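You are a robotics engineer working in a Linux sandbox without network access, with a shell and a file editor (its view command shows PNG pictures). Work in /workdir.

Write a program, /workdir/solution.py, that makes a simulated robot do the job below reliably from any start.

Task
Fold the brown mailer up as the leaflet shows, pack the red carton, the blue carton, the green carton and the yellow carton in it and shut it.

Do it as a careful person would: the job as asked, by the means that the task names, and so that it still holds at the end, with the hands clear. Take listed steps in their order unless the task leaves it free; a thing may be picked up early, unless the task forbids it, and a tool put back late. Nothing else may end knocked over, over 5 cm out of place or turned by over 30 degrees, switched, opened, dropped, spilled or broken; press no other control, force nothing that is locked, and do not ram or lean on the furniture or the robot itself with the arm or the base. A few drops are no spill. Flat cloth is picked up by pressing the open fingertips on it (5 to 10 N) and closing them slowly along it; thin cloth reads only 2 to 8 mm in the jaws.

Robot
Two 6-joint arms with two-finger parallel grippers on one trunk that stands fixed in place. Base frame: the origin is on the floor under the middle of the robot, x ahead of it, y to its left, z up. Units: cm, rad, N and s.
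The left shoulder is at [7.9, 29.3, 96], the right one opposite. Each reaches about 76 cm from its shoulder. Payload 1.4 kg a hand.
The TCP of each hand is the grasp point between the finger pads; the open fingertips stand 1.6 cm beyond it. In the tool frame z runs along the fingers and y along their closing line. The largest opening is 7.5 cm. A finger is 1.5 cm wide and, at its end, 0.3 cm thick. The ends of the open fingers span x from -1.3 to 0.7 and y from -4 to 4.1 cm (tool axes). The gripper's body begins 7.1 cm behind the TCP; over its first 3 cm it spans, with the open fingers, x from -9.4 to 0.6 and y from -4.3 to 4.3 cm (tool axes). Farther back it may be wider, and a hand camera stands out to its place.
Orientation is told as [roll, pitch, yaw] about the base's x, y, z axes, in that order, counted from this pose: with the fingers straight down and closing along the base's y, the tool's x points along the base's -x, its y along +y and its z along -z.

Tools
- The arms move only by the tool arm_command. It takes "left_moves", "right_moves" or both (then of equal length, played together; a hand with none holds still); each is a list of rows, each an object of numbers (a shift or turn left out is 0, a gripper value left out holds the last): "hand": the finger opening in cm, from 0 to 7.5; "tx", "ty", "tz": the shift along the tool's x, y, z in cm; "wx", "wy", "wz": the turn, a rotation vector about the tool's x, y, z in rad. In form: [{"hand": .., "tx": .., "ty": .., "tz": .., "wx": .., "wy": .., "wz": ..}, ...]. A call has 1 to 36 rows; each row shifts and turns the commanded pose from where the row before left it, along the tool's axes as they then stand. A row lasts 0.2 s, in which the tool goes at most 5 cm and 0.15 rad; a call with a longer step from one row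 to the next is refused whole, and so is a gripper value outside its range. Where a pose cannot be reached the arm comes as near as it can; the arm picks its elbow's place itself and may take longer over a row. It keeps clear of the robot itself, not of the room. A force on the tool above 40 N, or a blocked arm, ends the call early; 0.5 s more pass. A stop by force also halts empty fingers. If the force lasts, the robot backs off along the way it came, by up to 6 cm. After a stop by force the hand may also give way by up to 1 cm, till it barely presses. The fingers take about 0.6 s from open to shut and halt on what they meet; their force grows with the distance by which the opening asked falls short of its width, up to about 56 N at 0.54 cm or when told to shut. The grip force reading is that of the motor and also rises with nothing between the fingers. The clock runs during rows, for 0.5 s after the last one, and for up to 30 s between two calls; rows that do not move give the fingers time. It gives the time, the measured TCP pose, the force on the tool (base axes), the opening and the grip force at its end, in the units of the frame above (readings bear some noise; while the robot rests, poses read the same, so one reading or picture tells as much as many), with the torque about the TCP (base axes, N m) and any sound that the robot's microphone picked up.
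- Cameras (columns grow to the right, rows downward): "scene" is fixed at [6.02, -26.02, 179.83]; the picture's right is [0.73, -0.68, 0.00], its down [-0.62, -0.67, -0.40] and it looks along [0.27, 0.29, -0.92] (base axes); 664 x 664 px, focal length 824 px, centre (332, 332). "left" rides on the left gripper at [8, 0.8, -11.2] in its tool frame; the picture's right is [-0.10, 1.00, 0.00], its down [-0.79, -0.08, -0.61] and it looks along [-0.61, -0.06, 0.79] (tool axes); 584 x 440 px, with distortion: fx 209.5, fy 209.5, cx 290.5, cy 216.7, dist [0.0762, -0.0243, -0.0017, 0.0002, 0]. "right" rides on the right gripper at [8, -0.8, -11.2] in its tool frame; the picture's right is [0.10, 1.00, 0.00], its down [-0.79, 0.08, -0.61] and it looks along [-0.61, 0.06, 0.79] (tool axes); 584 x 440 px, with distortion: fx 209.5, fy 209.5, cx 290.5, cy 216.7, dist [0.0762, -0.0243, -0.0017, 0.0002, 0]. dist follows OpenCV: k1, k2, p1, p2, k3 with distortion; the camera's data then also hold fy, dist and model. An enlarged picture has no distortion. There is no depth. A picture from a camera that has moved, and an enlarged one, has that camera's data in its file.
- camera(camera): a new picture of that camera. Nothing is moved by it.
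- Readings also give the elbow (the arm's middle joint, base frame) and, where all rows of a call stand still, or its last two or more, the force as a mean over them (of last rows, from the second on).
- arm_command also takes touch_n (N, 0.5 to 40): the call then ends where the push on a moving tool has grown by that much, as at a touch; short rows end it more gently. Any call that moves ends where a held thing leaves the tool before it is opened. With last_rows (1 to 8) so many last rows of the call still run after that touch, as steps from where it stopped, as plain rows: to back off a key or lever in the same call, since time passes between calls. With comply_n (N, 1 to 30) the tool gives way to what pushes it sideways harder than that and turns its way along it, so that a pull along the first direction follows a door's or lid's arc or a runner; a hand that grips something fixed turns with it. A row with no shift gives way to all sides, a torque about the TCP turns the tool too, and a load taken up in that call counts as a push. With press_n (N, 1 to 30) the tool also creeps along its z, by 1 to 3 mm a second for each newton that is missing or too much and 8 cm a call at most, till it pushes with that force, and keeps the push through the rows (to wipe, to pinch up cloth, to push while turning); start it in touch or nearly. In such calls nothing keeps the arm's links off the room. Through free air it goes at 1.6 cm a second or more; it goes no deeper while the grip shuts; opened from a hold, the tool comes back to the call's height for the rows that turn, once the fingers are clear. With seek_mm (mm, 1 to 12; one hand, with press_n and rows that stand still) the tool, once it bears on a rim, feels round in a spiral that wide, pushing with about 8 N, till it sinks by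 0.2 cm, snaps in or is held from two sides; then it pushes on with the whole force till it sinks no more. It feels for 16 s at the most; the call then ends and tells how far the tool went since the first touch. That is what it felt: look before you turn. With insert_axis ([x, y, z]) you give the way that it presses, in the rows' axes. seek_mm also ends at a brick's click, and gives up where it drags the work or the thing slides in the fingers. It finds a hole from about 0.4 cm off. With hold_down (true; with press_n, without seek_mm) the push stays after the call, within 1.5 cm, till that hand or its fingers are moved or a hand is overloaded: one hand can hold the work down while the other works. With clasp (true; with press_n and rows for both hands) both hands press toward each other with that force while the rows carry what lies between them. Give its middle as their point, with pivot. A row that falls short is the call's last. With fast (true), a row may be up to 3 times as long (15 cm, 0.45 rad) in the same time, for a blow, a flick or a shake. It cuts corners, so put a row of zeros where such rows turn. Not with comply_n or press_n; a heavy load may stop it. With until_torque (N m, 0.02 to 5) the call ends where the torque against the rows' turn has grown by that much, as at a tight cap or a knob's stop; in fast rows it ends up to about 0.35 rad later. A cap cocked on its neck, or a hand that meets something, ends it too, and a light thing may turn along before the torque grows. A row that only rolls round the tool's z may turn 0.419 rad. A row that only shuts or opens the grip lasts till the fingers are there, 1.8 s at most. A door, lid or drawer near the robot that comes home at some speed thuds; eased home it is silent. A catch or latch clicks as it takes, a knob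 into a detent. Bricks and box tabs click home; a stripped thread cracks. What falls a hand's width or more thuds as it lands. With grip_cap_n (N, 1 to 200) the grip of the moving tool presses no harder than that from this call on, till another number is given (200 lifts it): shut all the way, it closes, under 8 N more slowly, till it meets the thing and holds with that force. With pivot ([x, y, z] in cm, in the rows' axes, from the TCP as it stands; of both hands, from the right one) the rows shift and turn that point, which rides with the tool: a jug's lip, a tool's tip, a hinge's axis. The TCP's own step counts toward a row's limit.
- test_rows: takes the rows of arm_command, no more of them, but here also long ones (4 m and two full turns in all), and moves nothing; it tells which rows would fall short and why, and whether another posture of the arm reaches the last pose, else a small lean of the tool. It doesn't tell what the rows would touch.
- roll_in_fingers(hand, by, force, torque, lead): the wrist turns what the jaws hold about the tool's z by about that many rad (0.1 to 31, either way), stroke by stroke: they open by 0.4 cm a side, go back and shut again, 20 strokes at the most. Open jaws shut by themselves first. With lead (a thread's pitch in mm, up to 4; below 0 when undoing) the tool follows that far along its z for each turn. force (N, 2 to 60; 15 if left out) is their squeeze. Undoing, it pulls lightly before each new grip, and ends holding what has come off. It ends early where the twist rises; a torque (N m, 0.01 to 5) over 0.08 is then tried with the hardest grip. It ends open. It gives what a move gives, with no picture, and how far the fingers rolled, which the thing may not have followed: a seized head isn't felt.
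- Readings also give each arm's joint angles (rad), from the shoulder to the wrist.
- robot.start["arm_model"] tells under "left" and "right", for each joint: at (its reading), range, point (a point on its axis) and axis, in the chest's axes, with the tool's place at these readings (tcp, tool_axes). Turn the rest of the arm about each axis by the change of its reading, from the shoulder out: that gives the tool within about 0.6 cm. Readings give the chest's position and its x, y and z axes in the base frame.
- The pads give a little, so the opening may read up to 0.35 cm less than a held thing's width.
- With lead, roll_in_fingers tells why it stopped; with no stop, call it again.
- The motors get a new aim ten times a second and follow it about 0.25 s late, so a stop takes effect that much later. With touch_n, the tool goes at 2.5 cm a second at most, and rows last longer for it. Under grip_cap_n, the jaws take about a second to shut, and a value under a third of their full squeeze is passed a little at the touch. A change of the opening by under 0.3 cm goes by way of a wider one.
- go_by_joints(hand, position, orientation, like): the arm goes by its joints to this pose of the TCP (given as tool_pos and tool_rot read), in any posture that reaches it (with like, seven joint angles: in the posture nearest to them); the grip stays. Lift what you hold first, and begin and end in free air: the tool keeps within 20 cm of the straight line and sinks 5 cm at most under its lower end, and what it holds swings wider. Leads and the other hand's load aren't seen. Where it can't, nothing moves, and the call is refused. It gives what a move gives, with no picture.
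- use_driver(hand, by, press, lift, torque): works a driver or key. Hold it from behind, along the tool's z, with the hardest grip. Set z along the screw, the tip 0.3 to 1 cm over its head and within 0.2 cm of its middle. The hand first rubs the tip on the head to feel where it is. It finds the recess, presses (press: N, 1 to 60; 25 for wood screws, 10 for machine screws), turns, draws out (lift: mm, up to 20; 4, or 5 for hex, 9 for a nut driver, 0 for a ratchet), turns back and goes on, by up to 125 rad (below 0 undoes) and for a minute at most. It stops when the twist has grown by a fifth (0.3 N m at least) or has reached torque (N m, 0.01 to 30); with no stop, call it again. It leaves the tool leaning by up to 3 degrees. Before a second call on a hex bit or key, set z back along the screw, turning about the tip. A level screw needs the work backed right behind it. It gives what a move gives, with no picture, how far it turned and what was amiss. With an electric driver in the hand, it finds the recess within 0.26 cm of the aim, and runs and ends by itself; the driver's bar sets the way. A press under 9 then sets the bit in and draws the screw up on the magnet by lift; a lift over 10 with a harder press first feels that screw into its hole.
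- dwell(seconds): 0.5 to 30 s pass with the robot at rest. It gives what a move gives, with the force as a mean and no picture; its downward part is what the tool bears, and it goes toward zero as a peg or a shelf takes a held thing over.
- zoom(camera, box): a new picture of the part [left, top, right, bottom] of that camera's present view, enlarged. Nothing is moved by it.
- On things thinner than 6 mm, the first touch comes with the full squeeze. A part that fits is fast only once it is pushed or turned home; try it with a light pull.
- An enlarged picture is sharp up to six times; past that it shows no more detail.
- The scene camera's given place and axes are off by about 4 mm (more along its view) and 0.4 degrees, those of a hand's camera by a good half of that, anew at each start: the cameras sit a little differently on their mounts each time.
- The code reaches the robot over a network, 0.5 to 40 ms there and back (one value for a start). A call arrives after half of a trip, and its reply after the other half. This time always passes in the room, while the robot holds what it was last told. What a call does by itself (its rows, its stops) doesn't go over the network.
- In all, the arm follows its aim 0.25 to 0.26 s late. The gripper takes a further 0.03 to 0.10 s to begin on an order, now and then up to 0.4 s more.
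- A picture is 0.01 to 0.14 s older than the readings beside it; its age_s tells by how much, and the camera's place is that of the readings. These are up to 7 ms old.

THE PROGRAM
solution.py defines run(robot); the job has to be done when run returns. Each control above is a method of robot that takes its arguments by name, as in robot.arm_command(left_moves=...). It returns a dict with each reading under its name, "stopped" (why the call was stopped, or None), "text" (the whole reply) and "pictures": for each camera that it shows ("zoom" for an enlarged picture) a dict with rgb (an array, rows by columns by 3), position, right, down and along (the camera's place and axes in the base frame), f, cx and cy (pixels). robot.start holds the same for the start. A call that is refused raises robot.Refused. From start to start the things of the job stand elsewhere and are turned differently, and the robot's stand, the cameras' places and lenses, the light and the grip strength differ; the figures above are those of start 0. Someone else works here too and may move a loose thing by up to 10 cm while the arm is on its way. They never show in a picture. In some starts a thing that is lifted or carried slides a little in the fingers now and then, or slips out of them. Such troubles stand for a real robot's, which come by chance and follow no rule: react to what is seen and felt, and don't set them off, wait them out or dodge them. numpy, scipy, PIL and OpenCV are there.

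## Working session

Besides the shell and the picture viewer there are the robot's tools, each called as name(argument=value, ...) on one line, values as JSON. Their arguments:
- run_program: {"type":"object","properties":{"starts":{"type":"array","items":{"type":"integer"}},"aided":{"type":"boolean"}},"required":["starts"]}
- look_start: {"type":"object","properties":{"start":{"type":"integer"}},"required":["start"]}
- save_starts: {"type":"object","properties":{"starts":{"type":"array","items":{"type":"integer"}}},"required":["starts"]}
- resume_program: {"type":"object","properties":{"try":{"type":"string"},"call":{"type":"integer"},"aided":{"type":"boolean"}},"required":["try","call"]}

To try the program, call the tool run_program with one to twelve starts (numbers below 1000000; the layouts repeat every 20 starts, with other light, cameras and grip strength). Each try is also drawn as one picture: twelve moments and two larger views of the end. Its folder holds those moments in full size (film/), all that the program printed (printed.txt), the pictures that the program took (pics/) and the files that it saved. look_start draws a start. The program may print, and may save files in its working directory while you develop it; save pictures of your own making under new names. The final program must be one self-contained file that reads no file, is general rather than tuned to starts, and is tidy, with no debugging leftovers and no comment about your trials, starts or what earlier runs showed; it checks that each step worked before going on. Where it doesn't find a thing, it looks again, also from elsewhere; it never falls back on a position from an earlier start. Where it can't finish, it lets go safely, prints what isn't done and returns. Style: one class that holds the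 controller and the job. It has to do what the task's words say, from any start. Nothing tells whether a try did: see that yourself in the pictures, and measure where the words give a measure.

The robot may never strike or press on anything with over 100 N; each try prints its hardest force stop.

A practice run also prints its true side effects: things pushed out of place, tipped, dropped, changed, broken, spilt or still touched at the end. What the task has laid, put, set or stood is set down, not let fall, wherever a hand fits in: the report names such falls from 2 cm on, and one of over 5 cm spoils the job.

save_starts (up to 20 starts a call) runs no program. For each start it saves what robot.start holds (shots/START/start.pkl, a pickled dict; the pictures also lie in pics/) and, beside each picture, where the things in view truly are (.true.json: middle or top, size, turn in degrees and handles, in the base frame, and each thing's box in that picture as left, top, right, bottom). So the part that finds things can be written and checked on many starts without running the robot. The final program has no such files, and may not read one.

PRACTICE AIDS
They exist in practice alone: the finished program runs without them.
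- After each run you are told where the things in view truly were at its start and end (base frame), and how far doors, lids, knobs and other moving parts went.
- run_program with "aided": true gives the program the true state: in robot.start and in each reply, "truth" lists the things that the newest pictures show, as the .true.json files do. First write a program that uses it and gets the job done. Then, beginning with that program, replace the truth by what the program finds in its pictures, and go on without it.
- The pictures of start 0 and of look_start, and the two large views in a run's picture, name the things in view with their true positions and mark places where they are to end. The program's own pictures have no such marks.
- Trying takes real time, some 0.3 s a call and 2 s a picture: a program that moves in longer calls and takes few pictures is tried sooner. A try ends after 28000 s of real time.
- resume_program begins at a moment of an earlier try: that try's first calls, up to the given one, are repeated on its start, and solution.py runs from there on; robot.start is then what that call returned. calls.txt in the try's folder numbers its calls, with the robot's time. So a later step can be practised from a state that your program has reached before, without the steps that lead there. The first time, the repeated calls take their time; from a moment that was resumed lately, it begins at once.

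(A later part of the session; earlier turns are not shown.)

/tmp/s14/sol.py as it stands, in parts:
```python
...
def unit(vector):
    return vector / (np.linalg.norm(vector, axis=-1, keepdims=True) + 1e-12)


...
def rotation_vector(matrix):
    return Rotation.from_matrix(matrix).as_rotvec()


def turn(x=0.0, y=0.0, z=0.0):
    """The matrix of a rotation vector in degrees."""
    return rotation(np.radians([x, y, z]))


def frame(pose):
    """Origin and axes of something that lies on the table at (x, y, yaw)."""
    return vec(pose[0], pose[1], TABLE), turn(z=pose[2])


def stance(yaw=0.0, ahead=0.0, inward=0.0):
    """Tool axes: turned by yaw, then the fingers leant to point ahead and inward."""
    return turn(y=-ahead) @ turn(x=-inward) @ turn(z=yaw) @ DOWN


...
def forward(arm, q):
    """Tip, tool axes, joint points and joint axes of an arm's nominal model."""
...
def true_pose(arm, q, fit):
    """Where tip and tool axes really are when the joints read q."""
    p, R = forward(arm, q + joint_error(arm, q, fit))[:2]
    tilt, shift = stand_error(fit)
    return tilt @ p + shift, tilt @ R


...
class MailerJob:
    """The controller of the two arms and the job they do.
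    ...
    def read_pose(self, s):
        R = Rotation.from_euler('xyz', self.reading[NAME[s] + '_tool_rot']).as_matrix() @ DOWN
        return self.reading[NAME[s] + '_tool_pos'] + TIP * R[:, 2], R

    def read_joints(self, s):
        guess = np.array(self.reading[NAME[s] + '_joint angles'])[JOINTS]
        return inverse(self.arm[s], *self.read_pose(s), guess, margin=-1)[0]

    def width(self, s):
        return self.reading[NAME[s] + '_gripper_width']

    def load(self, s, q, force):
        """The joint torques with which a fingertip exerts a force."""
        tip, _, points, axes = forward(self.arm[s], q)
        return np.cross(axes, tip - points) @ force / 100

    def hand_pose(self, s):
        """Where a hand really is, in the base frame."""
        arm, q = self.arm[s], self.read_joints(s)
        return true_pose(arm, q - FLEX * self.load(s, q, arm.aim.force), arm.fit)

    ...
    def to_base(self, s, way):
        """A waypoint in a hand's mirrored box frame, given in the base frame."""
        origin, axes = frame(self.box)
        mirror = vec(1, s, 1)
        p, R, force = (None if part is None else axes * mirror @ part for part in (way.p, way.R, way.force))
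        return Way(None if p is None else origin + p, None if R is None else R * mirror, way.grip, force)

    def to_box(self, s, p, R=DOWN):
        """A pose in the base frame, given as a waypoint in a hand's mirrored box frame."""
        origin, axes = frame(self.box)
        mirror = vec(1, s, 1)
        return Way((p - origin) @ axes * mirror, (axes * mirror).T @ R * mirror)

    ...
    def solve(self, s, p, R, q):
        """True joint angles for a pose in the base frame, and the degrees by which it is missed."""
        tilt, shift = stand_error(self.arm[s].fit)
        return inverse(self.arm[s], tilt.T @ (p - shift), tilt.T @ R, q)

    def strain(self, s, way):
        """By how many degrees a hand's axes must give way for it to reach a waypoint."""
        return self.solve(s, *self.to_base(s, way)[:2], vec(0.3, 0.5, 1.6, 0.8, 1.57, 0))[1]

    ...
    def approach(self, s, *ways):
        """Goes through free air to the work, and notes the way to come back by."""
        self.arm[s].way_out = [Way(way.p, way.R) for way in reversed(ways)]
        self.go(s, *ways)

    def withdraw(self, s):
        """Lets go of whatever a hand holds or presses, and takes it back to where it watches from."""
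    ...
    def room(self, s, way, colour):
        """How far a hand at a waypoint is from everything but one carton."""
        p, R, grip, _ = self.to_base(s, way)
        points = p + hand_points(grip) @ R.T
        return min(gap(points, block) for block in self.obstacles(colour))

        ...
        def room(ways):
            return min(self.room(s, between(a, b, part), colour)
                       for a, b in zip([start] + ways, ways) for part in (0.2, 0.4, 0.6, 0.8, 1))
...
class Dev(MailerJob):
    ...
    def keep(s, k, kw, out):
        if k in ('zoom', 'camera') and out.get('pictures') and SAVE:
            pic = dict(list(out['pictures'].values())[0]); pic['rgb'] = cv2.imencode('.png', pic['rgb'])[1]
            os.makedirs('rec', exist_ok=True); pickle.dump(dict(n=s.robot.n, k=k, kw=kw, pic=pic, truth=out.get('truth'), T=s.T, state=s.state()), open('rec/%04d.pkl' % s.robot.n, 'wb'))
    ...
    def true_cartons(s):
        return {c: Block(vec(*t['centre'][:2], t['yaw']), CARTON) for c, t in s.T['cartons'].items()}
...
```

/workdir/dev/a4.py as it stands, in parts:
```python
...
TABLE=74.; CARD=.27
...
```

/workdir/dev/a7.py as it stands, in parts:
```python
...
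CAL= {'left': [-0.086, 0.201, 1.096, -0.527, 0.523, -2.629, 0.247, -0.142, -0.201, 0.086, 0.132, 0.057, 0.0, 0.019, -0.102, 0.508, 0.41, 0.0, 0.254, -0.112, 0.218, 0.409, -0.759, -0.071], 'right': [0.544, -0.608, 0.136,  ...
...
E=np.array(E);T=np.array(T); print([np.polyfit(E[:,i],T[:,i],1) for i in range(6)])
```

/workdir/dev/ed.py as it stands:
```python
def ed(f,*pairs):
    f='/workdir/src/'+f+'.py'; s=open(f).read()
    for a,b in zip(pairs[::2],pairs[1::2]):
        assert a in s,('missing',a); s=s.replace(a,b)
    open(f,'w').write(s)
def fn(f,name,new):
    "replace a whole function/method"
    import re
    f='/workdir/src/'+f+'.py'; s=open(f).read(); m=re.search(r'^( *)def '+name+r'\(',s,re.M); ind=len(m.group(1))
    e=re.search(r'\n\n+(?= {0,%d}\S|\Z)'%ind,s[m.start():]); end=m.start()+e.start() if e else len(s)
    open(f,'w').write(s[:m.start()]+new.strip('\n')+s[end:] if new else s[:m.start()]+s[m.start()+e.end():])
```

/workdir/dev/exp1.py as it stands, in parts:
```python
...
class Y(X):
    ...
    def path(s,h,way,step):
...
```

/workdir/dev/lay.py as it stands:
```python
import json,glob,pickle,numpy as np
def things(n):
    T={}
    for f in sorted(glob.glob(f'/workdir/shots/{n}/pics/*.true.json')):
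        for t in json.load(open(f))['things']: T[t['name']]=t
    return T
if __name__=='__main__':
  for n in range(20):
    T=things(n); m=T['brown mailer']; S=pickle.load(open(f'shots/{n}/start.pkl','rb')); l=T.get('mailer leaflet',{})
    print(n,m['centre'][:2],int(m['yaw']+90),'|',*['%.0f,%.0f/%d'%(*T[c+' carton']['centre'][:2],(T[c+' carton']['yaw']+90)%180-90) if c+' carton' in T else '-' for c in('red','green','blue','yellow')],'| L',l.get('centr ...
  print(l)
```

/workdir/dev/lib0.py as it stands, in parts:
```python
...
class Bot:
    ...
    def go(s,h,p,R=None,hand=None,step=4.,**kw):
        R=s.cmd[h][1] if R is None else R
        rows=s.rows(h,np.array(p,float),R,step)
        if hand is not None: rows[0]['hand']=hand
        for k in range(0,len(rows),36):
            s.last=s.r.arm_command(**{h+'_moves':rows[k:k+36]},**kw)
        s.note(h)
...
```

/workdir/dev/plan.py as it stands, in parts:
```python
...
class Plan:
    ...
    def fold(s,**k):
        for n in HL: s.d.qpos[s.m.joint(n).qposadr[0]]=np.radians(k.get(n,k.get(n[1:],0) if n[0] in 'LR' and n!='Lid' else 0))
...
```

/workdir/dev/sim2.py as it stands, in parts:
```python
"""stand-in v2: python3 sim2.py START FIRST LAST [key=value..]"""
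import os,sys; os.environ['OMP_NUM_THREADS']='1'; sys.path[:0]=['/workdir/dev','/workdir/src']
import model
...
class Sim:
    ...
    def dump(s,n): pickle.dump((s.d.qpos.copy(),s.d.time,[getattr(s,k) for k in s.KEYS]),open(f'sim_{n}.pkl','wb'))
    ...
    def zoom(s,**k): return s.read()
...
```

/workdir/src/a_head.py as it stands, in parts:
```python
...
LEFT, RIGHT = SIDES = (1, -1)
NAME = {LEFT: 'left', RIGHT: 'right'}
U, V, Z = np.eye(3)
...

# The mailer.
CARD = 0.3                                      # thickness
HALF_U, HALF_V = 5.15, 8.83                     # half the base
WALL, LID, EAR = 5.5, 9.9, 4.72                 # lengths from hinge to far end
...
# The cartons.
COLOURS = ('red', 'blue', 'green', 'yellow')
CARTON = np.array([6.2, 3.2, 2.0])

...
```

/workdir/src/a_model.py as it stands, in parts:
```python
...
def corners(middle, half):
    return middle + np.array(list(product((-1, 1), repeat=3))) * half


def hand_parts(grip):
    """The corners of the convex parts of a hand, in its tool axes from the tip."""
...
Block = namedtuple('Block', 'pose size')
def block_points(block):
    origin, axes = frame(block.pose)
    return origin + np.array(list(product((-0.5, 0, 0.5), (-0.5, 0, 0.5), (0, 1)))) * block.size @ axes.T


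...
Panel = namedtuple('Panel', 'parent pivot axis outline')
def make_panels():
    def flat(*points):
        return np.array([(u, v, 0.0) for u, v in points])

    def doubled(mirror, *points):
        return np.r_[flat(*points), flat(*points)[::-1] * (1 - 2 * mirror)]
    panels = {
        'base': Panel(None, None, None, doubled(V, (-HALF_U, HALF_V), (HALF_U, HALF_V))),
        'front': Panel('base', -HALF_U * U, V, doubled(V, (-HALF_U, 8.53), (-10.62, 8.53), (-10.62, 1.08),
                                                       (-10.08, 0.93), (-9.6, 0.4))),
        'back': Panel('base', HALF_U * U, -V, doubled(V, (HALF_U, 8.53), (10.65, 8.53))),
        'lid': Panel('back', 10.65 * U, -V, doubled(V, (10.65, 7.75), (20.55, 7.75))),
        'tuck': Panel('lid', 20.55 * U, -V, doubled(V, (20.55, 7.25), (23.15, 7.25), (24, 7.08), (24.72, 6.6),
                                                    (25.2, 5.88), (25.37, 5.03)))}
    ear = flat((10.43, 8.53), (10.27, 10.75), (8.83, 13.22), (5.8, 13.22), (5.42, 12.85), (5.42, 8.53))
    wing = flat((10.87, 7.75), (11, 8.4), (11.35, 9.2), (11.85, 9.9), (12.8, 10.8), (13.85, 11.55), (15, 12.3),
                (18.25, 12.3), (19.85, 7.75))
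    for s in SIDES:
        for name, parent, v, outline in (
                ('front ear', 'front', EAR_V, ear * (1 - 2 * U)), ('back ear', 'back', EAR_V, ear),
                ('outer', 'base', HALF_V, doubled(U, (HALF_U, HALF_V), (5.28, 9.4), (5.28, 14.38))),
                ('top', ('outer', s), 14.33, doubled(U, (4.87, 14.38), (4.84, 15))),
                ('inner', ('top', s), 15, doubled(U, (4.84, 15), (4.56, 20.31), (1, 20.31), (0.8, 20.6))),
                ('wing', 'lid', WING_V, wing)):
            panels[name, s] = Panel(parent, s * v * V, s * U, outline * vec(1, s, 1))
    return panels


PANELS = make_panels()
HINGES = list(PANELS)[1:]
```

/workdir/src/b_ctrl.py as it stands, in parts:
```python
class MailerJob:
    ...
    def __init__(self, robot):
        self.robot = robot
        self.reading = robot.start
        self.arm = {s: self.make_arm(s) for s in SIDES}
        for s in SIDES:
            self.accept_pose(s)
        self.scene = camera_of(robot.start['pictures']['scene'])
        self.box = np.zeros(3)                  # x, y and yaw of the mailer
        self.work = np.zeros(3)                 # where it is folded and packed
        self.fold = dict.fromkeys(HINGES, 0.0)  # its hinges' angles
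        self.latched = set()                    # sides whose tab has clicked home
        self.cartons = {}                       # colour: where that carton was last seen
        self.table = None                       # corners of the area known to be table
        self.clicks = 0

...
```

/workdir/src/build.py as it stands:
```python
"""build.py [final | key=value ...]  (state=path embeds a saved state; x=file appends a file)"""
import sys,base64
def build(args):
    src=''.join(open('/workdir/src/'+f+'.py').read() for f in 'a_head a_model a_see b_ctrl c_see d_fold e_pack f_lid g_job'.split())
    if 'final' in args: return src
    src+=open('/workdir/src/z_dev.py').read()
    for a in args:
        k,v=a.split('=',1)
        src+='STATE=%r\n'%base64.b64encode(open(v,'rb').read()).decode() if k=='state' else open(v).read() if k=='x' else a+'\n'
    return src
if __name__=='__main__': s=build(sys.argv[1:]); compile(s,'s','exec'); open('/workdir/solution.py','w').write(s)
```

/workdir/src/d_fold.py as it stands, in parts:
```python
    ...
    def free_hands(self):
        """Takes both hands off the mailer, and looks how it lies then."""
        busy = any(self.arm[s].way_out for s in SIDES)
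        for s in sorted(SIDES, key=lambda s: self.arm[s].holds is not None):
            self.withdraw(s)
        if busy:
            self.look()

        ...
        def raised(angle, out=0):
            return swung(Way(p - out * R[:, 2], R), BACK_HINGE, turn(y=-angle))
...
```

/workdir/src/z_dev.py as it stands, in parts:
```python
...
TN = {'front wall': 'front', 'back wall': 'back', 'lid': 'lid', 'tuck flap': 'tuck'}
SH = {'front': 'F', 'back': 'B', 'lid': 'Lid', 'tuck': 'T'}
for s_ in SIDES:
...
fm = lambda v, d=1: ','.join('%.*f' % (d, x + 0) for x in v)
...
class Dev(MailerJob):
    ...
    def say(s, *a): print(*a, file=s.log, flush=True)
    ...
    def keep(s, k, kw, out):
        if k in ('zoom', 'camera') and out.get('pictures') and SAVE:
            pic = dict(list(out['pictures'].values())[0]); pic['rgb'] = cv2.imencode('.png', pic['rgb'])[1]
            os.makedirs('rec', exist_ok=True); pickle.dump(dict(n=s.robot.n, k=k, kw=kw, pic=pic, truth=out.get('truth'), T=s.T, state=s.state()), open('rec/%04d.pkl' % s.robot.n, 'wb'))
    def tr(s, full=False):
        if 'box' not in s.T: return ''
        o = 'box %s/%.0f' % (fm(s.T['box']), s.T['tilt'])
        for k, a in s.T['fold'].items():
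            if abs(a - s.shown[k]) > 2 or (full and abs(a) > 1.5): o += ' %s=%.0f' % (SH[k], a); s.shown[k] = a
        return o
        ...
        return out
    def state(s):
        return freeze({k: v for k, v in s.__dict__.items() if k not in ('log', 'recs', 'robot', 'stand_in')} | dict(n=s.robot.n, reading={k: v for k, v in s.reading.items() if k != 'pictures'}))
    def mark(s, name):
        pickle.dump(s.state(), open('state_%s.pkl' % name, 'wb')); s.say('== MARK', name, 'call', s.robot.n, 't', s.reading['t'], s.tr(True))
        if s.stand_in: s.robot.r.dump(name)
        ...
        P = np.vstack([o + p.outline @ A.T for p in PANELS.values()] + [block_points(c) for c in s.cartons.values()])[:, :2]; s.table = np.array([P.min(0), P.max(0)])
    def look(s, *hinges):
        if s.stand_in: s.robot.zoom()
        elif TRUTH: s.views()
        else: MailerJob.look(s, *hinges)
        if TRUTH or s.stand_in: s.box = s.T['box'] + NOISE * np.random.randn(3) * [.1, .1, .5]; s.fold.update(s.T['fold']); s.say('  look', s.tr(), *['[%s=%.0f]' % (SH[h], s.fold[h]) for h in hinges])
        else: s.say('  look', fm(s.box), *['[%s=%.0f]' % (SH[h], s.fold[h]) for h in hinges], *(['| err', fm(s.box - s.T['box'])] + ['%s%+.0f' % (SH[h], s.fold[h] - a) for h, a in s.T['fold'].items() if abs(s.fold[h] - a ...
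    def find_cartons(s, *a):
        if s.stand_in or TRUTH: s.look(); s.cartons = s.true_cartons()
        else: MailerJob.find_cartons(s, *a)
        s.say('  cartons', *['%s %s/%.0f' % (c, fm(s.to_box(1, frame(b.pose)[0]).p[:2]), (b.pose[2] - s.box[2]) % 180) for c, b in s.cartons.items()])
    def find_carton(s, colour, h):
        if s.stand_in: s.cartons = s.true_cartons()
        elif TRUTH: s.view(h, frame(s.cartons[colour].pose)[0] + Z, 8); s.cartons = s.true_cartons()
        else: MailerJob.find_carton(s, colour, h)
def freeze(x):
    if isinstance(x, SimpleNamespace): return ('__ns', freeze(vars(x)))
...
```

View /tmp/m.png

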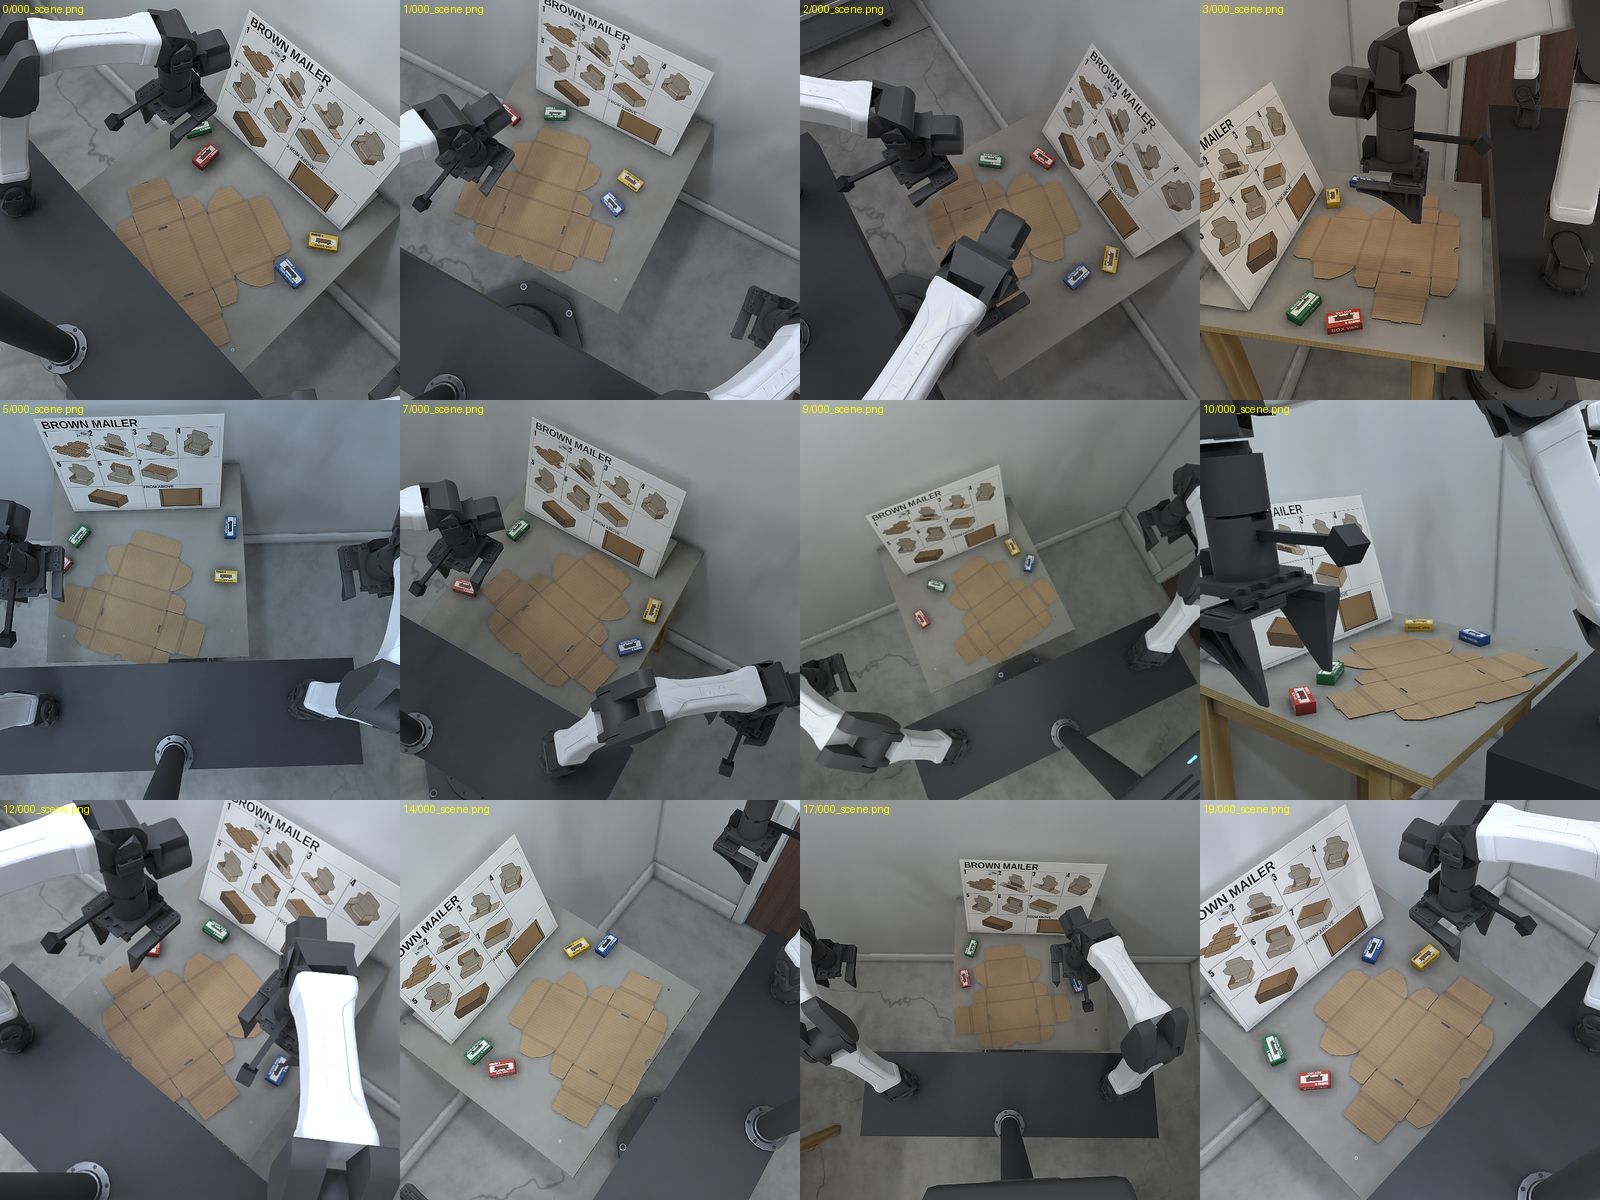

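```bash
cd /workdir; cat > src/a_see.py <<'EOF'
# A camera: place, axes (right, down, along), focal length, centre, distortion and picture size.
Camera = namedtuple('Camera', 'p R f centre dist size')

# A picture with its camera: colours, how brown and how light it is, and the depth of what blocks the view.
View = namedtuple('View', 'camera hsv brown light blocked')


def camera_of(picture):
    axes = np.column_stack([picture['right'], picture['down'], picture['along']])
    return Camera(np.array(picture['position'], float), Rotation.from_matrix(axes).as_matrix(),
                  vec(picture['f'], picture.get('fy', picture['f'])), vec(picture['cx'], picture['cy']) - 0.5,
                  picture.get('dist'), np.array(picture['rgb'].shape[1::-1]))


def depth(camera, points):
    return (points - camera.p) @ camera.R[:, 2]


def project(camera, points):
    local = (points - camera.p) @ camera.R
    flat = local[..., :2] / np.maximum(local[..., 2:], 0.5)
    if camera.dist is not None:
        k1, k2, p1, p2, k3 = camera.dist
        r2 = np.minimum((flat ** 2).sum(-1, keepdims=True), 3.3)
        flat = flat * (1 + r2 * (k1 + r2 * (k2 + r2 * k3)) + 2 * (flat @ vec(p2, p1))[..., None]) + r2 * vec(p2, p1)
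    return flat * camera.f + camera.centre


def grey_of(picture):
    """The colour that grey has for a camera, from a picture that is mostly grey."""
    rgb = cv2.blur(picture['rgb'].astype('f4'), (5, 5)).reshape(-1, 3)
    rgb = rgb[rgb[:, 1] >= np.percentile(rgb[:, 1], 40)] + 1
    return np.median(rgb / rgb[:, 1:2], axis=0)


def view_of(picture, grey, camera, solids):
    """Prepares a picture.  `solids` are the corners of convex things that may block the view."""
    rgb = cv2.GaussianBlur(picture['rgb'].astype('f4') / grey, (0, 0), 0.7)
    blocked = np.full(rgb.shape[:2], 1e3, 'f4')
    for points in sorted(solids, key=lambda points: -depth(camera, points).min()):
        nearest = depth(camera, points).min()
        if nearest > 2:
            hull = cv2.convexHull(project(camera, points).astype('i4'))
            cv2.fillConvexPoly(blocked, hull, nearest)
            cv2.polylines(blocked, [hull], True, nearest, int(min(1 + camera.f[0] / nearest, 30)))
    brown = (rgb[..., 0] - rgb[..., 2]) / (rgb[..., 0] + rgb[..., 2] + 12)
    return View(camera, cv2.cvtColor(rgb, cv2.COLOR_RGB2HSV), np.clip(brown / 0.25, 0, 1.3),
                np.log(rgb.sum(2) + 30), blocked)


def sample(view, image, points):
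    """An image's values where some points appear; nan outside the picture."""
    pixels = project(view.camera, points)
    return map_coordinates(image, [pixels[..., 1], pixels[..., 0]], order=1, cval=np.nan)


def in_sight(view, points):
    return sample(view, view.blocked, points) > depth(view.camera, points) + 1


def first_hit(eye, points, shape):
    """The first panel on the ray to each point, and how far beyond the point it lies."""
    origins, axes = shape
    starts, rays = np.einsum('ki,kij->kj', eye - origins, axes)[:, None], unit(points - eye) @ axes
    reach = -starts[..., 2] / (rays[..., 2] + 1e-9)
    cells = np.clip((starts[..., :2] + reach[..., None] * rays[..., :2] + 30) * 10 + 0.5, 0, 599).astype(int)
    reach[(PANEL_MAP[cells[..., 1], cells[..., 0]] != np.arange(len(axes))[:, None]) | (reach < 0)] = np.inf
    return reach.argmin(0), reach.min(0) - np.linalg.norm(points - eye, axis=1)


def contours(view, shape):
    """Points on the visible edges of the mailer.

    With each come its outward normal across the line of sight, its panel, and whether it is on the silhouette.
    """
    origins, axes = shape
    panel, eye = EDGES.panel, view.camera.p
    points, along, out = (np.einsum('nij,nj->ni', axes[panel], part) for part in EDGES[1:])
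    points += origins[panel]
    face, across = axes[panel, :, 2], np.cross(unit(points - eye), along)
    normals = unit(across) * np.sign((across * out).sum(1, keepdims=True))
    points += CARD / 2 * face * np.sign((normals * face).sum(1, keepdims=True))
    behind, drop = first_hit(eye, points + 0.4 * normals, shape)
    distinct = (drop > 1) | (np.abs((axes[behind, :, 2] * face).sum(1)) < 0.7)
    seen = (distinct & (drop > -0.7) & (first_hit(eye, points, shape)[1] > -0.6)
            & (np.linalg.norm(across, axis=1) > 0.3) & in_sight(view, points))
    return points[seen], normals[seen], panel[seen], np.isinf(drop[seen])


def find_edges(view, points, normals, silhouette, radius):
    """How far along its normal the edge in the picture lies from each point, and how clear it is (0 to 1)."""
    step = np.maximum(radius / 7, 0.6 * depth(view.camera, points) / view.camera.f[0])
    probes = points[:, None] + (normals * step[:, None])[:, None] * np.arange(-11, 12)[:, None]
    brown, light = (np.lib.stride_tricks.sliding_window_view(sample(view, image, probes), 7, 1)
                    @ vec(0.25, 0.4, 0.35, 0, -0.35, -0.4, -0.25) for image in (view.brown, view.light))
    strength = np.nan_to_num(np.where(silhouette[:, None], brown, 3 * np.abs(light)))
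    before, middle, after = strength[:, :-2], strength[:, 1:-1], strength[:, 2:]
    peaks = np.clip(middle, 0, 0.7) * (middle > np.maximum(before, after))
    best = np.arange(len(points)), (peaks * np.exp(-(np.arange(-7, 8) / 8) ** 2)).argmax(1)
    fine = np.clip((after - before)[best] / (4 * middle - 2 * before - 2 * after + 1e-9)[best], -0.5, 0.5)
    return (best[1] - 7 + fine) * step, np.clip((peaks[best] - 0.15) / 0.3, 0, 1)


def fit_edges(views, state, slack, camera_slack, radii):
    """Moves the mailer's model and the cameras so that its edges lie on those in the pictures.

    `state` is x, y, yaw and the hinges' angles; `slack` is how far each may be off, and
    `camera_slack` that of each camera, in cm and degrees.  Gives the new state and views,
    and for each view the number of silhouette points that match and the number in sight.
    """
    slack = np.r_[slack, np.repeat(camera_slack, 3)]
    moved, views, count = np.zeros(len(slack)), list(views), len(state)
    for radius in radii:
        shape = origins, axes = shape_of(state)
        pivots = origins + np.einsum('kij,kj->ki', axes, [panel.pivot for panel in PANELS.values()])
        hinges = np.einsum('kij,kj->ki', axes, [panel.axis for panel in PANELS.values()])
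        rows, offsets, weights, matches = [], [], [], []
        for k, view in enumerate(views):
            points, normals, panel, silhouette = contours(view, shape)
            offset, clear = find_edges(view, points, normals, silhouette, radius)
            row = np.zeros((len(points), len(slack)))
            row[:, :2] = normals[:, :2]
            row[:, 2] = np.radians(np.cross(points - frame(state)[0], normals)[:, 2])
            row[:, 3:count] = CARRIES[panel] * np.radians(
                np.cross(points, normals) @ hinges.T - normals @ np.cross(hinges, pivots).T)
            row[:, count + 6 * k:][:, :6] = -np.c_[normals, np.radians(np.cross(points - view.camera.p, normals))]
            rows.append(row * slack)
            offsets.append(offset)
            weights.append(clear * np.where(silhouette, 1, 0.3 * (radius < 0.8)))
            matches.append((((clear > 0) & (np.abs(offset) < 0.15))[silhouette].sum(), silhouette.sum()))
        rows, offsets, weights = map(np.concatenate, (rows, offsets, weights))
        change = np.zeros(len(slack))
        for scale in (radius / 2, radius / 4, radius / 5, radius / 5):
            weighted = rows.T * weights / (scale ** 2 + (offsets - rows @ change) ** 2) / 6
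            change = np.linalg.solve(weighted @ rows + np.eye(len(slack)), weighted @ offsets - moved)
        moved += change
        change *= slack
        state = state + change[:count]
        views = [view._replace(camera=view.camera._replace(p=view.camera.p + shift, R=turn(*swing) @ view.camera.R))
                 for view, (shift, swing) in zip(views, change[count:].reshape(-1, 2, 3))]
    return state, views, np.array(matches)


def search_pose(views, state, reach, swing):
    """The state, shifted and turned as far as need be, whose silhouette fits the pictures best."""
    shifts = np.array(list(product(np.arange(-reach, reach + 0.1, 1.2), repeat=2))) @ np.eye(2, 3)
    found = []
    for yaw in np.arange(-swing, swing + 1, 5):
        turned, score = np.r_[state[:2], state[2] + yaw, state[3:]], 0
        for view in views:
            points, normals, _, silhouette = contours(view._replace(blocked=view.blocked + 1e3), shape_of(turned))
            points, normals = points[silhouette][::2] + shifts[:, None], normals[silhouette][::2]
            inside, outside = (sample(view, view.brown, points + side * normals).clip(0.3, 0.7) for side in (-0.9, 0.9))
            score = score + np.nansum((inside - outside) * in_sight(view, points), axis=1)
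        turned[:3] += shifts[np.argmax(score)]
        found.append((np.max(score), turned))
    return max(found, key=lambda pair: pair[0])[1]


def fit_carton(view, colour, area):
    """The block on the table that best explains a patch of a carton's colour, after its misfit in cm."""
    hue, saturation, value = view.hsv.transpose(2, 0, 1)
    middle, spread, least = HUES[colour]
    mask = (np.abs((hue - middle + 180) % 360 - 180) < spread) & (saturation > least) & (value * saturation > 18)
    mask = cv2.morphologyEx(mask.astype('u1'), cv2.MORPH_OPEN, np.ones((2, 2)))
    camera, fits = view.camera, [(np.inf, None)]
    pixels = np.argwhere(mask)[:, ::-1] - 0.5
    rays = np.c_[(pixels - camera.centre) / camera.f, np.ones(len(pixels))] @ camera.R.T
    spots = camera.p + rays * (TABLE + 1.5 - camera.p[2]) / np.minimum(rays[:, 2:], -1e-3)
    spots = spots[((spots[:, :2] > area[0]) & (spots[:, :2] < area[1])).all(1), :2]
    if len(spots) < 40:
        return fits[0]
    some = spots[::len(spots) // 300 + 1]
    centre = some[(np.linalg.norm(some - some[:, None], axis=2) < 4).sum(1).argmax()]
    for _ in range(3):
        near = spots[np.linalg.norm(spots - centre, axis=1) < 5.5]
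        centre = near.mean(0)
    ways = np.array([(cos(a), sin(a)) for a in range(0, 360, 10)]).T
    extent = np.sort(near @ ways, axis=0)[-3]

    def misfit(pose, size):
        rays = block_points(Block(pose, size)) - camera.p
        return ((camera.p + rays * (TABLE + 1.5 - camera.p[2]) / rays[:, 2:])[:, :2] @ ways).max(0) - extent - 0.1
    for order, doubt in (((0, 1, 2), 0), ((0, 2, 1), 0.1), ((1, 2, 0), 0.2)):
        size = CARTON[list(order)]
        start = min((vec(*centre, yaw) for yaw in range(0, 180, 15)), key=lambda pose: misfit(pose, size).std())
        fit = least_squares(misfit, start, args=(size,), loss='soft_l1', f_scale=0.08, x_scale=(1, 1, 20))
        fits.append((np.abs(fit.fun).mean() + doubt, Block(fit.x, size)))
    return min(fits, key=lambda pair: pair[0])


EOF
cat >> src/a_model.py <<'EOF'
EOF
cat > /tmp/e.py <<'EOF'
import sys; sys.path.insert(0,'/workdir/dev')
from ed import *
ed('a_model',"Panel(None, None, None, doubled","Panel(None, HALF_U * U, V, doubled",
'''PANELS = make_panels()
HINGES = list(PANELS)[1:]
''','''PANELS = make_panels()
HINGES = list(PANELS)                           # that of the base is its tipping about the back crease

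# Points along the outlines of the flat panels, with the ways along and out of the outline.
Edges = namedtuple('Edges', 'panel point along out')


def index_panels():
    """The panels' edges, a map of the flat blank in mm, and which hinges carry each panel."""
    edges, chart, carries = [], np.full((600, 600), -1, 'i2'), np.eye(len(PANELS))
    for k, panel in enumerate(PANELS.values()):
        outline = panel.outline
        sense = np.sign(np.cross(outline, np.roll(outline, -1, 0))[:, 2].sum())
        for start, side in zip(outline, np.roll(outline, -1, 0) - outline):
            count = int(np.linalg.norm(side) / 0.6)
            edges += [(k, start + side * (n + 0.5) / count, unit(side), sense * np.cross(unit(side), Z))
                      for n in range(count)]
        cv2.fillPoly(chart, [np.round((outline[:, :2] + 30) * 10).astype('i4')], k)
        if panel.parent:
            carries[k] += carries[HINGES.index(panel.parent)]
    return Edges(*map(np.array, zip(*edges))), chart, carries


EDGES, PANEL_MAP, CARRIES = index_panels()


def shape_of(state):
    """Origin and axes of every panel, from the mailer's x, y, yaw and its hinges' angles."""
    origin, axes = frame(state)
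    frames = {None: (origin + CARD / 2 * Z, axes)}
    for (name, panel), angle in zip(PANELS.items(), state[3:]):
        origin, axes = frames[panel.parent]
        bent = axes @ turn(*panel.axis * angle)
        frames[name] = origin + (axes - bent) @ panel.pivot, bent
    return tuple(np.array([frames[name][part] for name in PANELS]) for part in (0, 1))
''')
ed('a_head',"""NAME = {LEFT: 'left', RIGHT: 'right'}""","""SCENE = 0
NAME = {LEFT: 'left', RIGHT: 'right', SCENE: 'scene'}""",
"""COLOURS = ('red', 'blue', 'green', 'yellow')
""","""HUES = {'red': (0, 14, 0.5), 'blue': (218, 22, 0.4),        # hue, its spread, least saturation
        'green': (140, 35, 0.35), 'yellow': (49, 9, 0.58)}
COLOURS = list(HUES)
""")
ed('b_ctrl',"""        self.scene = camera_of(robot.start['pictures']['scene'])
""","""        self.scene = self.given_scene = camera_of(robot.start['pictures']['scene'])
        self.grey = {eye: grey_of(robot.start['pictures'][NAME[eye]]) for eye in NAME}
""")
EOF
python3 /tmp/e.py
cat > src/c_see.py <<'EOF'

    # ------------------------------------------------------------------ seeing

    def solids(self):
        """The corners of the robot's convex parts."""
        parts = [corners(vec(5, y, 82.9), vec(11.8, 6, 3)) for y in range(-36, 37, 12)]
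        for s in SIDES:
            p, R = self.hand_pose(s)
            parts += [p + part @ R.T for part in hand_parts(self.width(s))]
            _, shoulder, elbow, wrist, hand, _ = forward(self.arm[s], self.read_joints(s))[2]
            parts += [np.r_[corners(a, 3.6), corners(b, 3.6)]
                      for a, b in ((shoulder, elbow), (elbow + 5 * Z, wrist), (wrist, hand))]
        return parts

    def camera(self, eye):
        """A camera as it really stands, and its axes as the robot gives them."""
        if eye == SCENE:
            return self.scene, self.given_scene.R
        arm = self.arm[eye]
        return mounted(arm.lens, *self.hand_pose(eye), arm.fit), self.read_pose(eye)[1] @ arm.lens.R

    def view(self, eye, points=None):
        """Takes a picture: the whole one, or an enlarged one of the part that holds some points."""
        camera, given = self.camera(eye)
        if points is None:
            picture = self.robot.camera(camera=NAME[eye])['pictures'][NAME[eye]]
        else:
            pixels = project(camera, points)
            low = np.clip(pixels.min(0), 0, camera.size - 80)
            box = np.r_[low, np.clip(pixels.max(0), low + 80, camera.size)].astype(int).tolist()
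            picture = self.robot.zoom(camera=NAME[eye], box=box)['pictures']['zoom']
        taken = camera_of(picture)
        return view_of(picture, self.grey[eye], taken._replace(p=camera.p, R=camera.R @ given.T @ taken.R), self.solids())

    def state(self):
        return np.r_[self.box, list(self.fold.values())]

    def eyes(self):
        """The scene camera and those of the hands that are not at work."""
        return [SCENE] + [s for s in SIDES if not self.arm[s].way_out]

    def mailer_views(self, margin):
        origins, axes = shape_of(self.state())
        points = origins[EDGES.panel] + np.einsum('nij,nj->ni', axes[EDGES.panel], EDGES.point)
        return [self.view(eye, np.vstack([corners(point, vec(margin, margin, 1)) for point in points[::8]]))
                for eye in self.eyes()]

    def look(self, *hinges):
        self.mailer_views(3)

    def park(self, s, x=26, y=44, z=23):
        """Takes a hand out to its side of the robot."""
        self.go(s, self.to_box(s, vec(x, s * y, TABLE + z))._replace(grip=7.5))

    def find_blank(self):
        """Finds the flat blank, and corrects the scene camera's place by it."""
        flat = np.zeros(len(HINGES))
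        for spot in ((26, 44, 23), (16, 52, 30), (36, 40, 30), (30, 30, 34)):
            for s in SIDES:
                self.park(s, *spot)
            view = self.view(SCENE, corners(vec(41, 0, TABLE), vec(32, 40, 0)))
            state = search_pose([view], np.r_[34, 0, 0, flat], 24, 50)
            state, (view,), ((matched, seen),) = fit_edges(
                [view], state, np.r_[30, 30, 90, flat], (0.4, 0.4), (2, 1.4, 1, 0.6, 0.4, 0.4))
            if matched > max(0.8 * seen, 70):
                self.box, self.scene = state[:3], view.camera
                return self.note_table()
        raise RuntimeError('the mailer was not found')

    def note_table(self):
        """Notes the area in which the blank and the cartons lie."""
        origin, axes = frame(self.box)
        points = np.vstack([origin + EDGES.point @ axes.T, *map(block_points, self.cartons.values())])[:, :2]
        self.table = np.array([points.min(0), points.max(0)])

    def viewpoint(self, s, target, distance, *angles):
        """The waypoint from which a hand's camera looks past the fingers at a point."""
        mirror = vec(1, s, 1)
        R = mirror[:, None] * stance(*angles) * mirror
        return self.to_box(s, target - R @ (distance * vec(-0.25, 0, 0.97) + self.arm[s].lens.p), R)._replace(grip=7.5)

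    def calibrate(self, s):
        """Learns where a hand really is from pictures of the flat blank, taken in many postures."""
        arm, sightings = self.arm[s], []
        target = self.to_base(s, Way(vec(5, 1, 0))).p
        for distance, *angles in POSTURES:
            way = self.viewpoint(s, target, distance, *angles)
            way = next((raised for raised in (way._replace(p=way.p + up * Z) for up in range(0, 13, 2))
                        if raised.p[2] > 8 and self.room(s, raised, None) > 3.5), None)
            if way is None or self.strain(s, way) > 25:
                continue
            self.go(s, way, wait=0.4)
            _, (view,), ((matched, seen),) = fit_edges(
                [self.view(s)], self.state(), 0 * self.state(), (2, 6), (4, 3, 2, 1.4, 1, 0.6, 0.4, 0.4))
            if matched > max(0.85 * seen, 70):
                sightings.append((self.read_joints(s), view.camera))
                arm.fit = fit_arm(arm, sightings)
        self.go(s, Way(self.aim(s).p + 6 * Z))
        return len(sightings) >= 9

    def survey(self):
        """Finds the blank, calibrates both hands on it, and finds the cartons."""
        self.find_blank()
        for s in SIDES:
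            for _ in range(3):
                before, enough = self.box, self.calibrate(s)
                self.find_blank()
                if enough and np.abs(self.box - before).max() < 0.4:
                    break
                self.arm[s].fit[:] = 0
            else:
                raise RuntimeError(f'the {NAME[s]} hand could not be calibrated')
        self.free_hands()
        self.find_cartons()
        self.note_table()

    def spot_cartons(self, views, colours, limit):
        """Notes those of some cartons that the pictures show well, and gives the others."""
        area, missing = self.table + vec(-1, 1)[:, None] * vec(12, 22), []
        for colour in colours:
            misfit, block = min((fit_carton(view, colour, area) for view in views), key=lambda pair: pair[0])
            if misfit < limit:
                self.cartons[colour] = block
            else:
                missing.append(colour)
        return missing

    def find_cartons(self):
        """Finds all cartons; the hands look from other places for those that are hidden."""
        area = corners(vec(*self.table.mean(0), TABLE), vec(26, 32, 0))
        views = [self.view(SCENE, area)]
        missing = self.spot_cartons(views, COLOURS, 0.15)
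        for (u, v), s in product(((None, None), (0, 3), (10, 16), (-2, 16)), SIDES):
            if not missing:
                return
            if v:
                self.approach(s, self.viewpoint(s, self.to_base(s, Way(vec(u, v, 0))).p, 40, -60, 15, 15))
            views.append(self.view(s, area))
            self.withdraw(s)
            missing = self.spot_cartons(views[-1:], missing, 0.15)
        if self.spot_cartons(views, missing, 0.6):
            raise RuntimeError('not all cartons were found')

    def find_carton(self, colour, s):
        """Has a hand look at the carton below it.  Tells whether it was seen."""
        around = corners(frame(self.cartons[colour].pose)[0], vec(7, 7, 0))
        return not self.spot_cartons([self.view(s, around)], [colour], 0.15)

EOF
cat > /tmp/e.py <<'EOF'
import sys; sys.path.insert(0,'/workdir/dev')
from ed import *
ed('a_see','''def depth(camera, points):''','''def mounted(lens, p, R, fit):
    """The camera of a hand that is at a pose."""
    return lens._replace(p=p + R @ (lens.p + fit[18:21]), R=R @ turn(*fit[21:]) @ lens.R)


def fit_arm(arm, sightings):
    """An arm's calibration, from pairs of joint readings and the place that its camera had."""
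    stiffness = np.repeat([0.03, 0.2, 0.1, 0.3], 6)

    def misfit(fit):
        errors = [stiffness * fit]
        for q, seen in sightings:
            p, R = true_pose(arm, q, fit)
            camera = mounted(arm.lens, p, R, fit)
            swing = seen.R @ camera.R.T
            errors += [seen.p + swing @ (p - camera.p) - p, 17 * cv2.Rodrigues(swing)[0][:, 0]]
        return np.concatenate(errors)
    now = misfit(arm.fit)
    slopes = np.column_stack([(misfit(arm.fit + step) - now) / 0.05 for step in 0.05 * np.eye(24)])
    return arm.fit - np.linalg.lstsq(slopes, now, rcond=None)[0]


def depth(camera, points):''')
ed('a_head','''
# The mailer.
''','''
# Where a hand looks at the blank from to calibrate itself: distance, yaw, lean ahead and inward.
POSTURES = [(34, 0, 0, 30), (27, 30, 15, 45), (24, 0, -12, 25), (24, 0, 0, 0), (30, 40, 20, 5), (25, 0, 25, -12),
            (32, -45, 5, 0), (24, -90, 0, -8), (26, -90, 35, 10), (30, -130, 15, 20), (24, -90, -10, 20),
            (30, -90, 0, 60), (26, -80, 20, 42), (26, -40, 0, 35), (33, 0, 10, 45)]

# The mailer.
''')
ed('z_dev',"state=s.state())","state=s.frozen())","def state(s):","def frozen(s):","pickle.dump(s.state()","pickle.dump(s.frozen()",
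"elif TRUTH: s.views()","elif TRUTH: s.mailer_views(3)","SH = {'front'","SH = {'base': 'tip', 'front'",
"""        if s.stand_in or TRUTH: s.look(); s.cartons = s.true_cartons()
        else: MailerJob.find_cartons(s, *a)
""","""        if s.stand_in: s.look(); s.cartons = s.true_cartons()
        else: MailerJob.find_cartons(s, *a); s.say('  carton err', *[s.cerr(c) for c in s.cartons])
""","""        if s.stand_in: s.cartons = s.true_cartons()
        elif TRUTH: s.view(h, frame(s.cartons[colour].pose)[0] + Z, 8); s.cartons = s.true_cartons()
        else: MailerJob.find_carton(s, colour, h)
""","""        if s.stand_in: s.cartons = s.true_cartons(); return True
        ok = MailerJob.find_carton(s, colour, h); s.say('  close look', ok, s.cerr(colour)); return ok
    def cerr(s, c):
        if c not in s.T['cartons']: return c + ' ?'
        e = s.cartons[c].pose - s.true_cartons()[c].pose; e[2] = (e[2] + 90) % 180 - 90; return c + ' ' + fm(e)
    def find_blank(s):
        MailerJob.find_blank(s); s.say('  blank', fm(s.box, 2), s.tr())
        if 'box' in s.T and not s.arm[1].fit.any():
            (a, A), (b, B) = frame(s.box), frame(s.T['box']); s.scene = s.scene._replace(p=b + B @ A.T @ (s.scene.p - a), R=B @ A.T @ s.scene.R); s.box = s.T['box']
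    def calibrate(s, h):
        global fit_arm; keep = fit_arm; got = []
        def spy(arm, sg): got[:] = sg; return keep(arm, sg)
        fit_arm = spy
        try: ok = MailerJob.calibrate(s, h)
        finally: fit_arm = keep
        arm = s.arm[h]; E = []
        for q, seen in got:
            p, R = true_pose(arm, q, arm.fit); c = mounted(arm.lens, p, R, arm.fit); W = seen.R @ c.R.T; E.append(np.r_[seen.p + W @ (p - c.p) - p, np.degrees(rotation_vector(W))])
        s.say('  CAL', NAME[h], len(got), 'rms', fm(np.std(E, 0), 2), 'fit', fm(arm.fit, 1)); return ok
    def view(s, eye, points=None):
        f = sys._getframe(1); who = []
        while f.f_back: who.append(f.f_code.co_name); f = f.f_back
        s.why = dict(eye=eye, who=who, hinges=getattr(s, 'asked', ())); return MailerJob.view(s, eye, points)
""","""    def look(s, *hinges):
""","""    def look(s, *hinges):
        s.asked = hinges; s.looks = getattr(s, 'looks', 0) + 1
""")
EOF
python3 /tmp/e.py; python3 src/build.py
cat > dev/t1.py <<'EOF'
import sys,time,json; sys.path[:0]=['/workdir/dev','/workdir/src']
from build import build
from lay import things
exec(compile(build([]),'sol','exec'))
class R:
    def __init__(s,n): s.start=pickle.load(open(f'/workdir/shots/{n}/start.pkl','rb'))
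    def camera(s,camera): return s.start
for n in range(int(sys.argv[1]),int(sys.argv[2])):
    j=MailerJob(R(n)); T=things(n%20); b=T['brown mailer']; tb=vec(*b['centre'][:2],(b['yaw']+180)%180-90); t0=time.time()
    v=j.view(SCENE); flat=np.zeros(17); st0=search_pose([v],np.r_[34,0,0,flat],24,50)
    st,(v,),m=fit_edges([v],st0,np.r_[30,30,90,flat],(.4,.4),(2,1.4,1,.6,.4,.4)); t1=time.time()-t0
    (a,A),(b_,B)=frame(st),frame(tb); v=v._replace(camera=v.camera._replace(p=b_+B@A.T@(v.camera.p-a),R=B@A.T@v.camera.R)); j.box=tb; j.note_table(); o=''
    for c in COLOURS:
        mf,bl=fit_carton(v,c,j.table+vec(-1,1)[:,None]*vec(12,22)); t=T[c+' carton']
        if bl: e=bl.pose-[*t['centre'][:2],t['yaw']]; o+=' | %.2f %.1f/%.0f%s'%(mf,np.hypot(*e[:2]),(e[2]+90)%180-90,'' if bl.size[2]==2 else 'S')
        else: o+=' | none'
    print(n,fm(st[:3]-tb),m[0],'%.1fs'%t1,o)
EOF
python3 dev/t1.py 0 40
```

```text
0 -0.1,-0.6,-0.3 [161 162] 1.0s  | 0.30 0.3/-4 | 0.20 0.2/4S | 0.77 0.6/5S | 0.25 0.3/-1S
1 -0.4,1.1,0.1 [194 195] 0.9s  | 1.11 3.2/82S | 0.47 0.8/12S | 0.56 1.1/16S | 0.72 0.4/12S
2 -0.2,0.0,0.4 [127 127] 0.9s  | 0.52 0.9/10S | 0.45 0.7/9S | 0.78 1.0/8S | 0.29 0.6/4S
3 0.4,0.9,0.6 [201 206] 0.9s  | 0.16 0.1/0 | 0.94 1.0/41 | 0.22 0.1/-0 | 0.60 0.5/-0
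4 0.2,0.2,-0.0 [223 226] 1.0s  | 1.23 1.9/7S | 0.21 0.1/-2S | 0.34 1.6/82S | 0.26 0.1/4
5 -0.5,-0.4,-0.8 [199 199] 1.0s  | none | 0.21 0.3/3 | 0.54 0.6/8S | 0.52 0.2/-1S
6 -1.0,-0.1,0.3 [115 115] 0.9s  | 0.88 3.2/86S | 0.70 0.3/38S | 0.60 0.8/12S | 0.29 0.6/5S
7 -1.5,1.0,0.1 [206 206] 0.9s  | none | 0.22 0.2/-1S | 0.44 0.4/-0S | 0.33 0.3/0
8 -0.1,-0.0,0.5 [123 124] 0.9s  | none | none | none | 0.45 0.4/0S
9 -0.4,-0.4,0.1 [225 226] 0.9s  | none | 0.48 1.5/29S | none | 0.70 1.6/28S
10 -0.3,-0.2,0.3 [214 230] 0.9s  | 1.03 2.1/27 | 0.81 1.2/14 | 2.06 4.3/-75 | 1.40 3.0/-2
11 -0.3,0.4,-0.1 [156 159] 1.0s  | 1.33 3.2/12S | none | 0.45 1.6/27S | 0.51 1.3/21S
12 -0.7,-0.0,-0.2 [133 134] 1.0s  | 1.73 5.4/77S | 0.42 0.1/3 | 0.37 0.5/3S | none
13 0.1,0.1,0.3 [192 194] 1.0s  | 0.52 0.8/12S | 0.19 0.4/1S | 1.23 3.2/-89S | 0.38 0.6/-0S
14 -0.1,-0.5,-0.2 [222 226] 1.0s  | 0.52 0.4/10S | 0.20 0.1/1 | 0.26 0.3/-0S | 0.36 0.5/-2S
15 -0.8,0.5,0.6 [224 227] 0.9s  | 0.37 0.4/6 | 0.24 0.3/-4 | 0.81 1.7/-34S | 0.37 0.6/-4S
16 -0.9,0.4,0.2 [226 227] 1.0s  | 0.27 0.2/4 | 0.44 0.5/16 | 0.32 0.5/2S | 0.37 0.7/4S
17 -0.6,-0.2,0.3 [224 224] 0.9s  | 0.48 1.3/3S | 0.74 1.7/21S | 0.41 0.5/-5S | none
18 -0.6,1.1,0.1 [225 226] 1.0s  | 0.63 0.9/25S | 0.23 0.1/1 | 0.35 0.3/1S | 0.29 0.4/2S
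19 -0.1,-0.1,0.9 [212 214] 1.0s  | 0.22 0.2/-1S | 0.22 0.3/-3 | 0.23 0.3/1 | 0.30 0.4/2
20 -0.3,-0.2,0.1 [154 155] 1.1s  | 0.43 0.8/11S | 0.46 1.9/-7S | 0.30 0.7/0S | 0.61 1.8/-7S
21 -0.2,1.1,0.2 [221 225] 0.9s  | 0.65 0.4/12 | 0.49 1.0/22S | 0.64 0.9/15S | 0.39 0.7/2S
22 -0.8,0.2,0.2 [214 216] 1.1s  | 0.57 0.8/5S | 0.43 0.2/-1 | 1.32 1.7/38S | 0.35 0.4/6
23 -0.2,0.7,0.3 [225 227] 0.9s  | 0.35 0.1/0 | 0.17 0.2/1 | 0.43 1.3/16S | 0.25 0.5/-1S
24 -0.1,-0.1,-0.2 [159 159] 1.2s  | 0.85 0.8/17S | none | none | 1.10 2.8/-26S
25 -0.4,-0.1,-0.5 [204 208] 1.0s  | none | 0.50 1.2/17S | 0.28 0.3/-2 | 0.36 0.2/5
26 -0.9,-0.3,0.2 [225 226] 1.0s  | none | 0.28 0.5/4S | 0.47 0.4/9S | 0.32 0.6/-1S
27 -0.2,-0.4,-0.5 [192 192] 1.1s  | 0.22 0.4/-0S | 0.29 0.2/6 | none | 0.29 0.2/0
28 -0.7,-0.5,0.7 [222 222] 1.1s  | 0.52 1.4/24S | 0.49 0.7/11S | 0.40 1.4/-6S | 0.45 1.2/3S
29 -0.4,0.2,0.5 [144 146] 1.0s  | 0.39 0.3/-1 | 0.23 0.3/2 | 0.44 0.3/-2 | 0.44 0.5/-2
30 -0.0,0.8,0.9 [225 225] 1.2s  | 0.54 0.3/5S | 0.42 0.7/11S | 0.56 0.6/7S | 0.54 1.0/10S
31 -1.2,0.5,-0.3 [162 163] 1.0s  | 1.07 3.1/-8S | 1.03 3.4/-88S | 0.49 1.3/18S | 0.60 0.6/18S
32 -0.1,-0.2,-0.6 [193 194] 1.2s  | 1.79 5.7/-73S | 0.42 0.6/13S | 0.40 0.5/1S | 0.45 1.2/0S
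33 0.6,0.5,0.7 [80 80] 1.0s  | 0.81 2.2/-0S | 0.22 0.3/-2 | 1.73 5.4/-89S | 0.43 1.6/-3S
34 -1.3,0.8,0.1 [224 226] 1.1s  | 0.45 0.5/8S | 1.15 3.9/-89S | 0.30 0.2/1S | 0.35 0.5/-1S
35 -0.1,0.8,0.7 [225 226] 1.0s  | 0.30 0.5/-5S | 0.24 0.5/-0 | 0.46 1.2/-5S | 0.37 0.6/-4S
36 -0.2,0.4,0.0 [211 216] 1.1s  | 0.55 0.6/5S | none | 1.43 3.7/-9S | 0.44 0.9/-2S
37 0.2,-0.3,0.5 [118 118] 1.1s  | none | 0.25 0.4/1 | 0.54 0.7/5S | 0.35 0.7/-2S
38 -0.8,-0.6,0.1 [225 227] 1.1s  | 0.28 0.4/-3S | 0.25 0.2/1 | 0.47 1.5/31S | 0.35 0.4/4
39 -0.2,0.2,0.4 [123 123] 1.1s  | 1.34 4.9/-59S | 1.30 1.8/-53S | 1.08 2.1/-8S | 0.83 2.2/-58S
```

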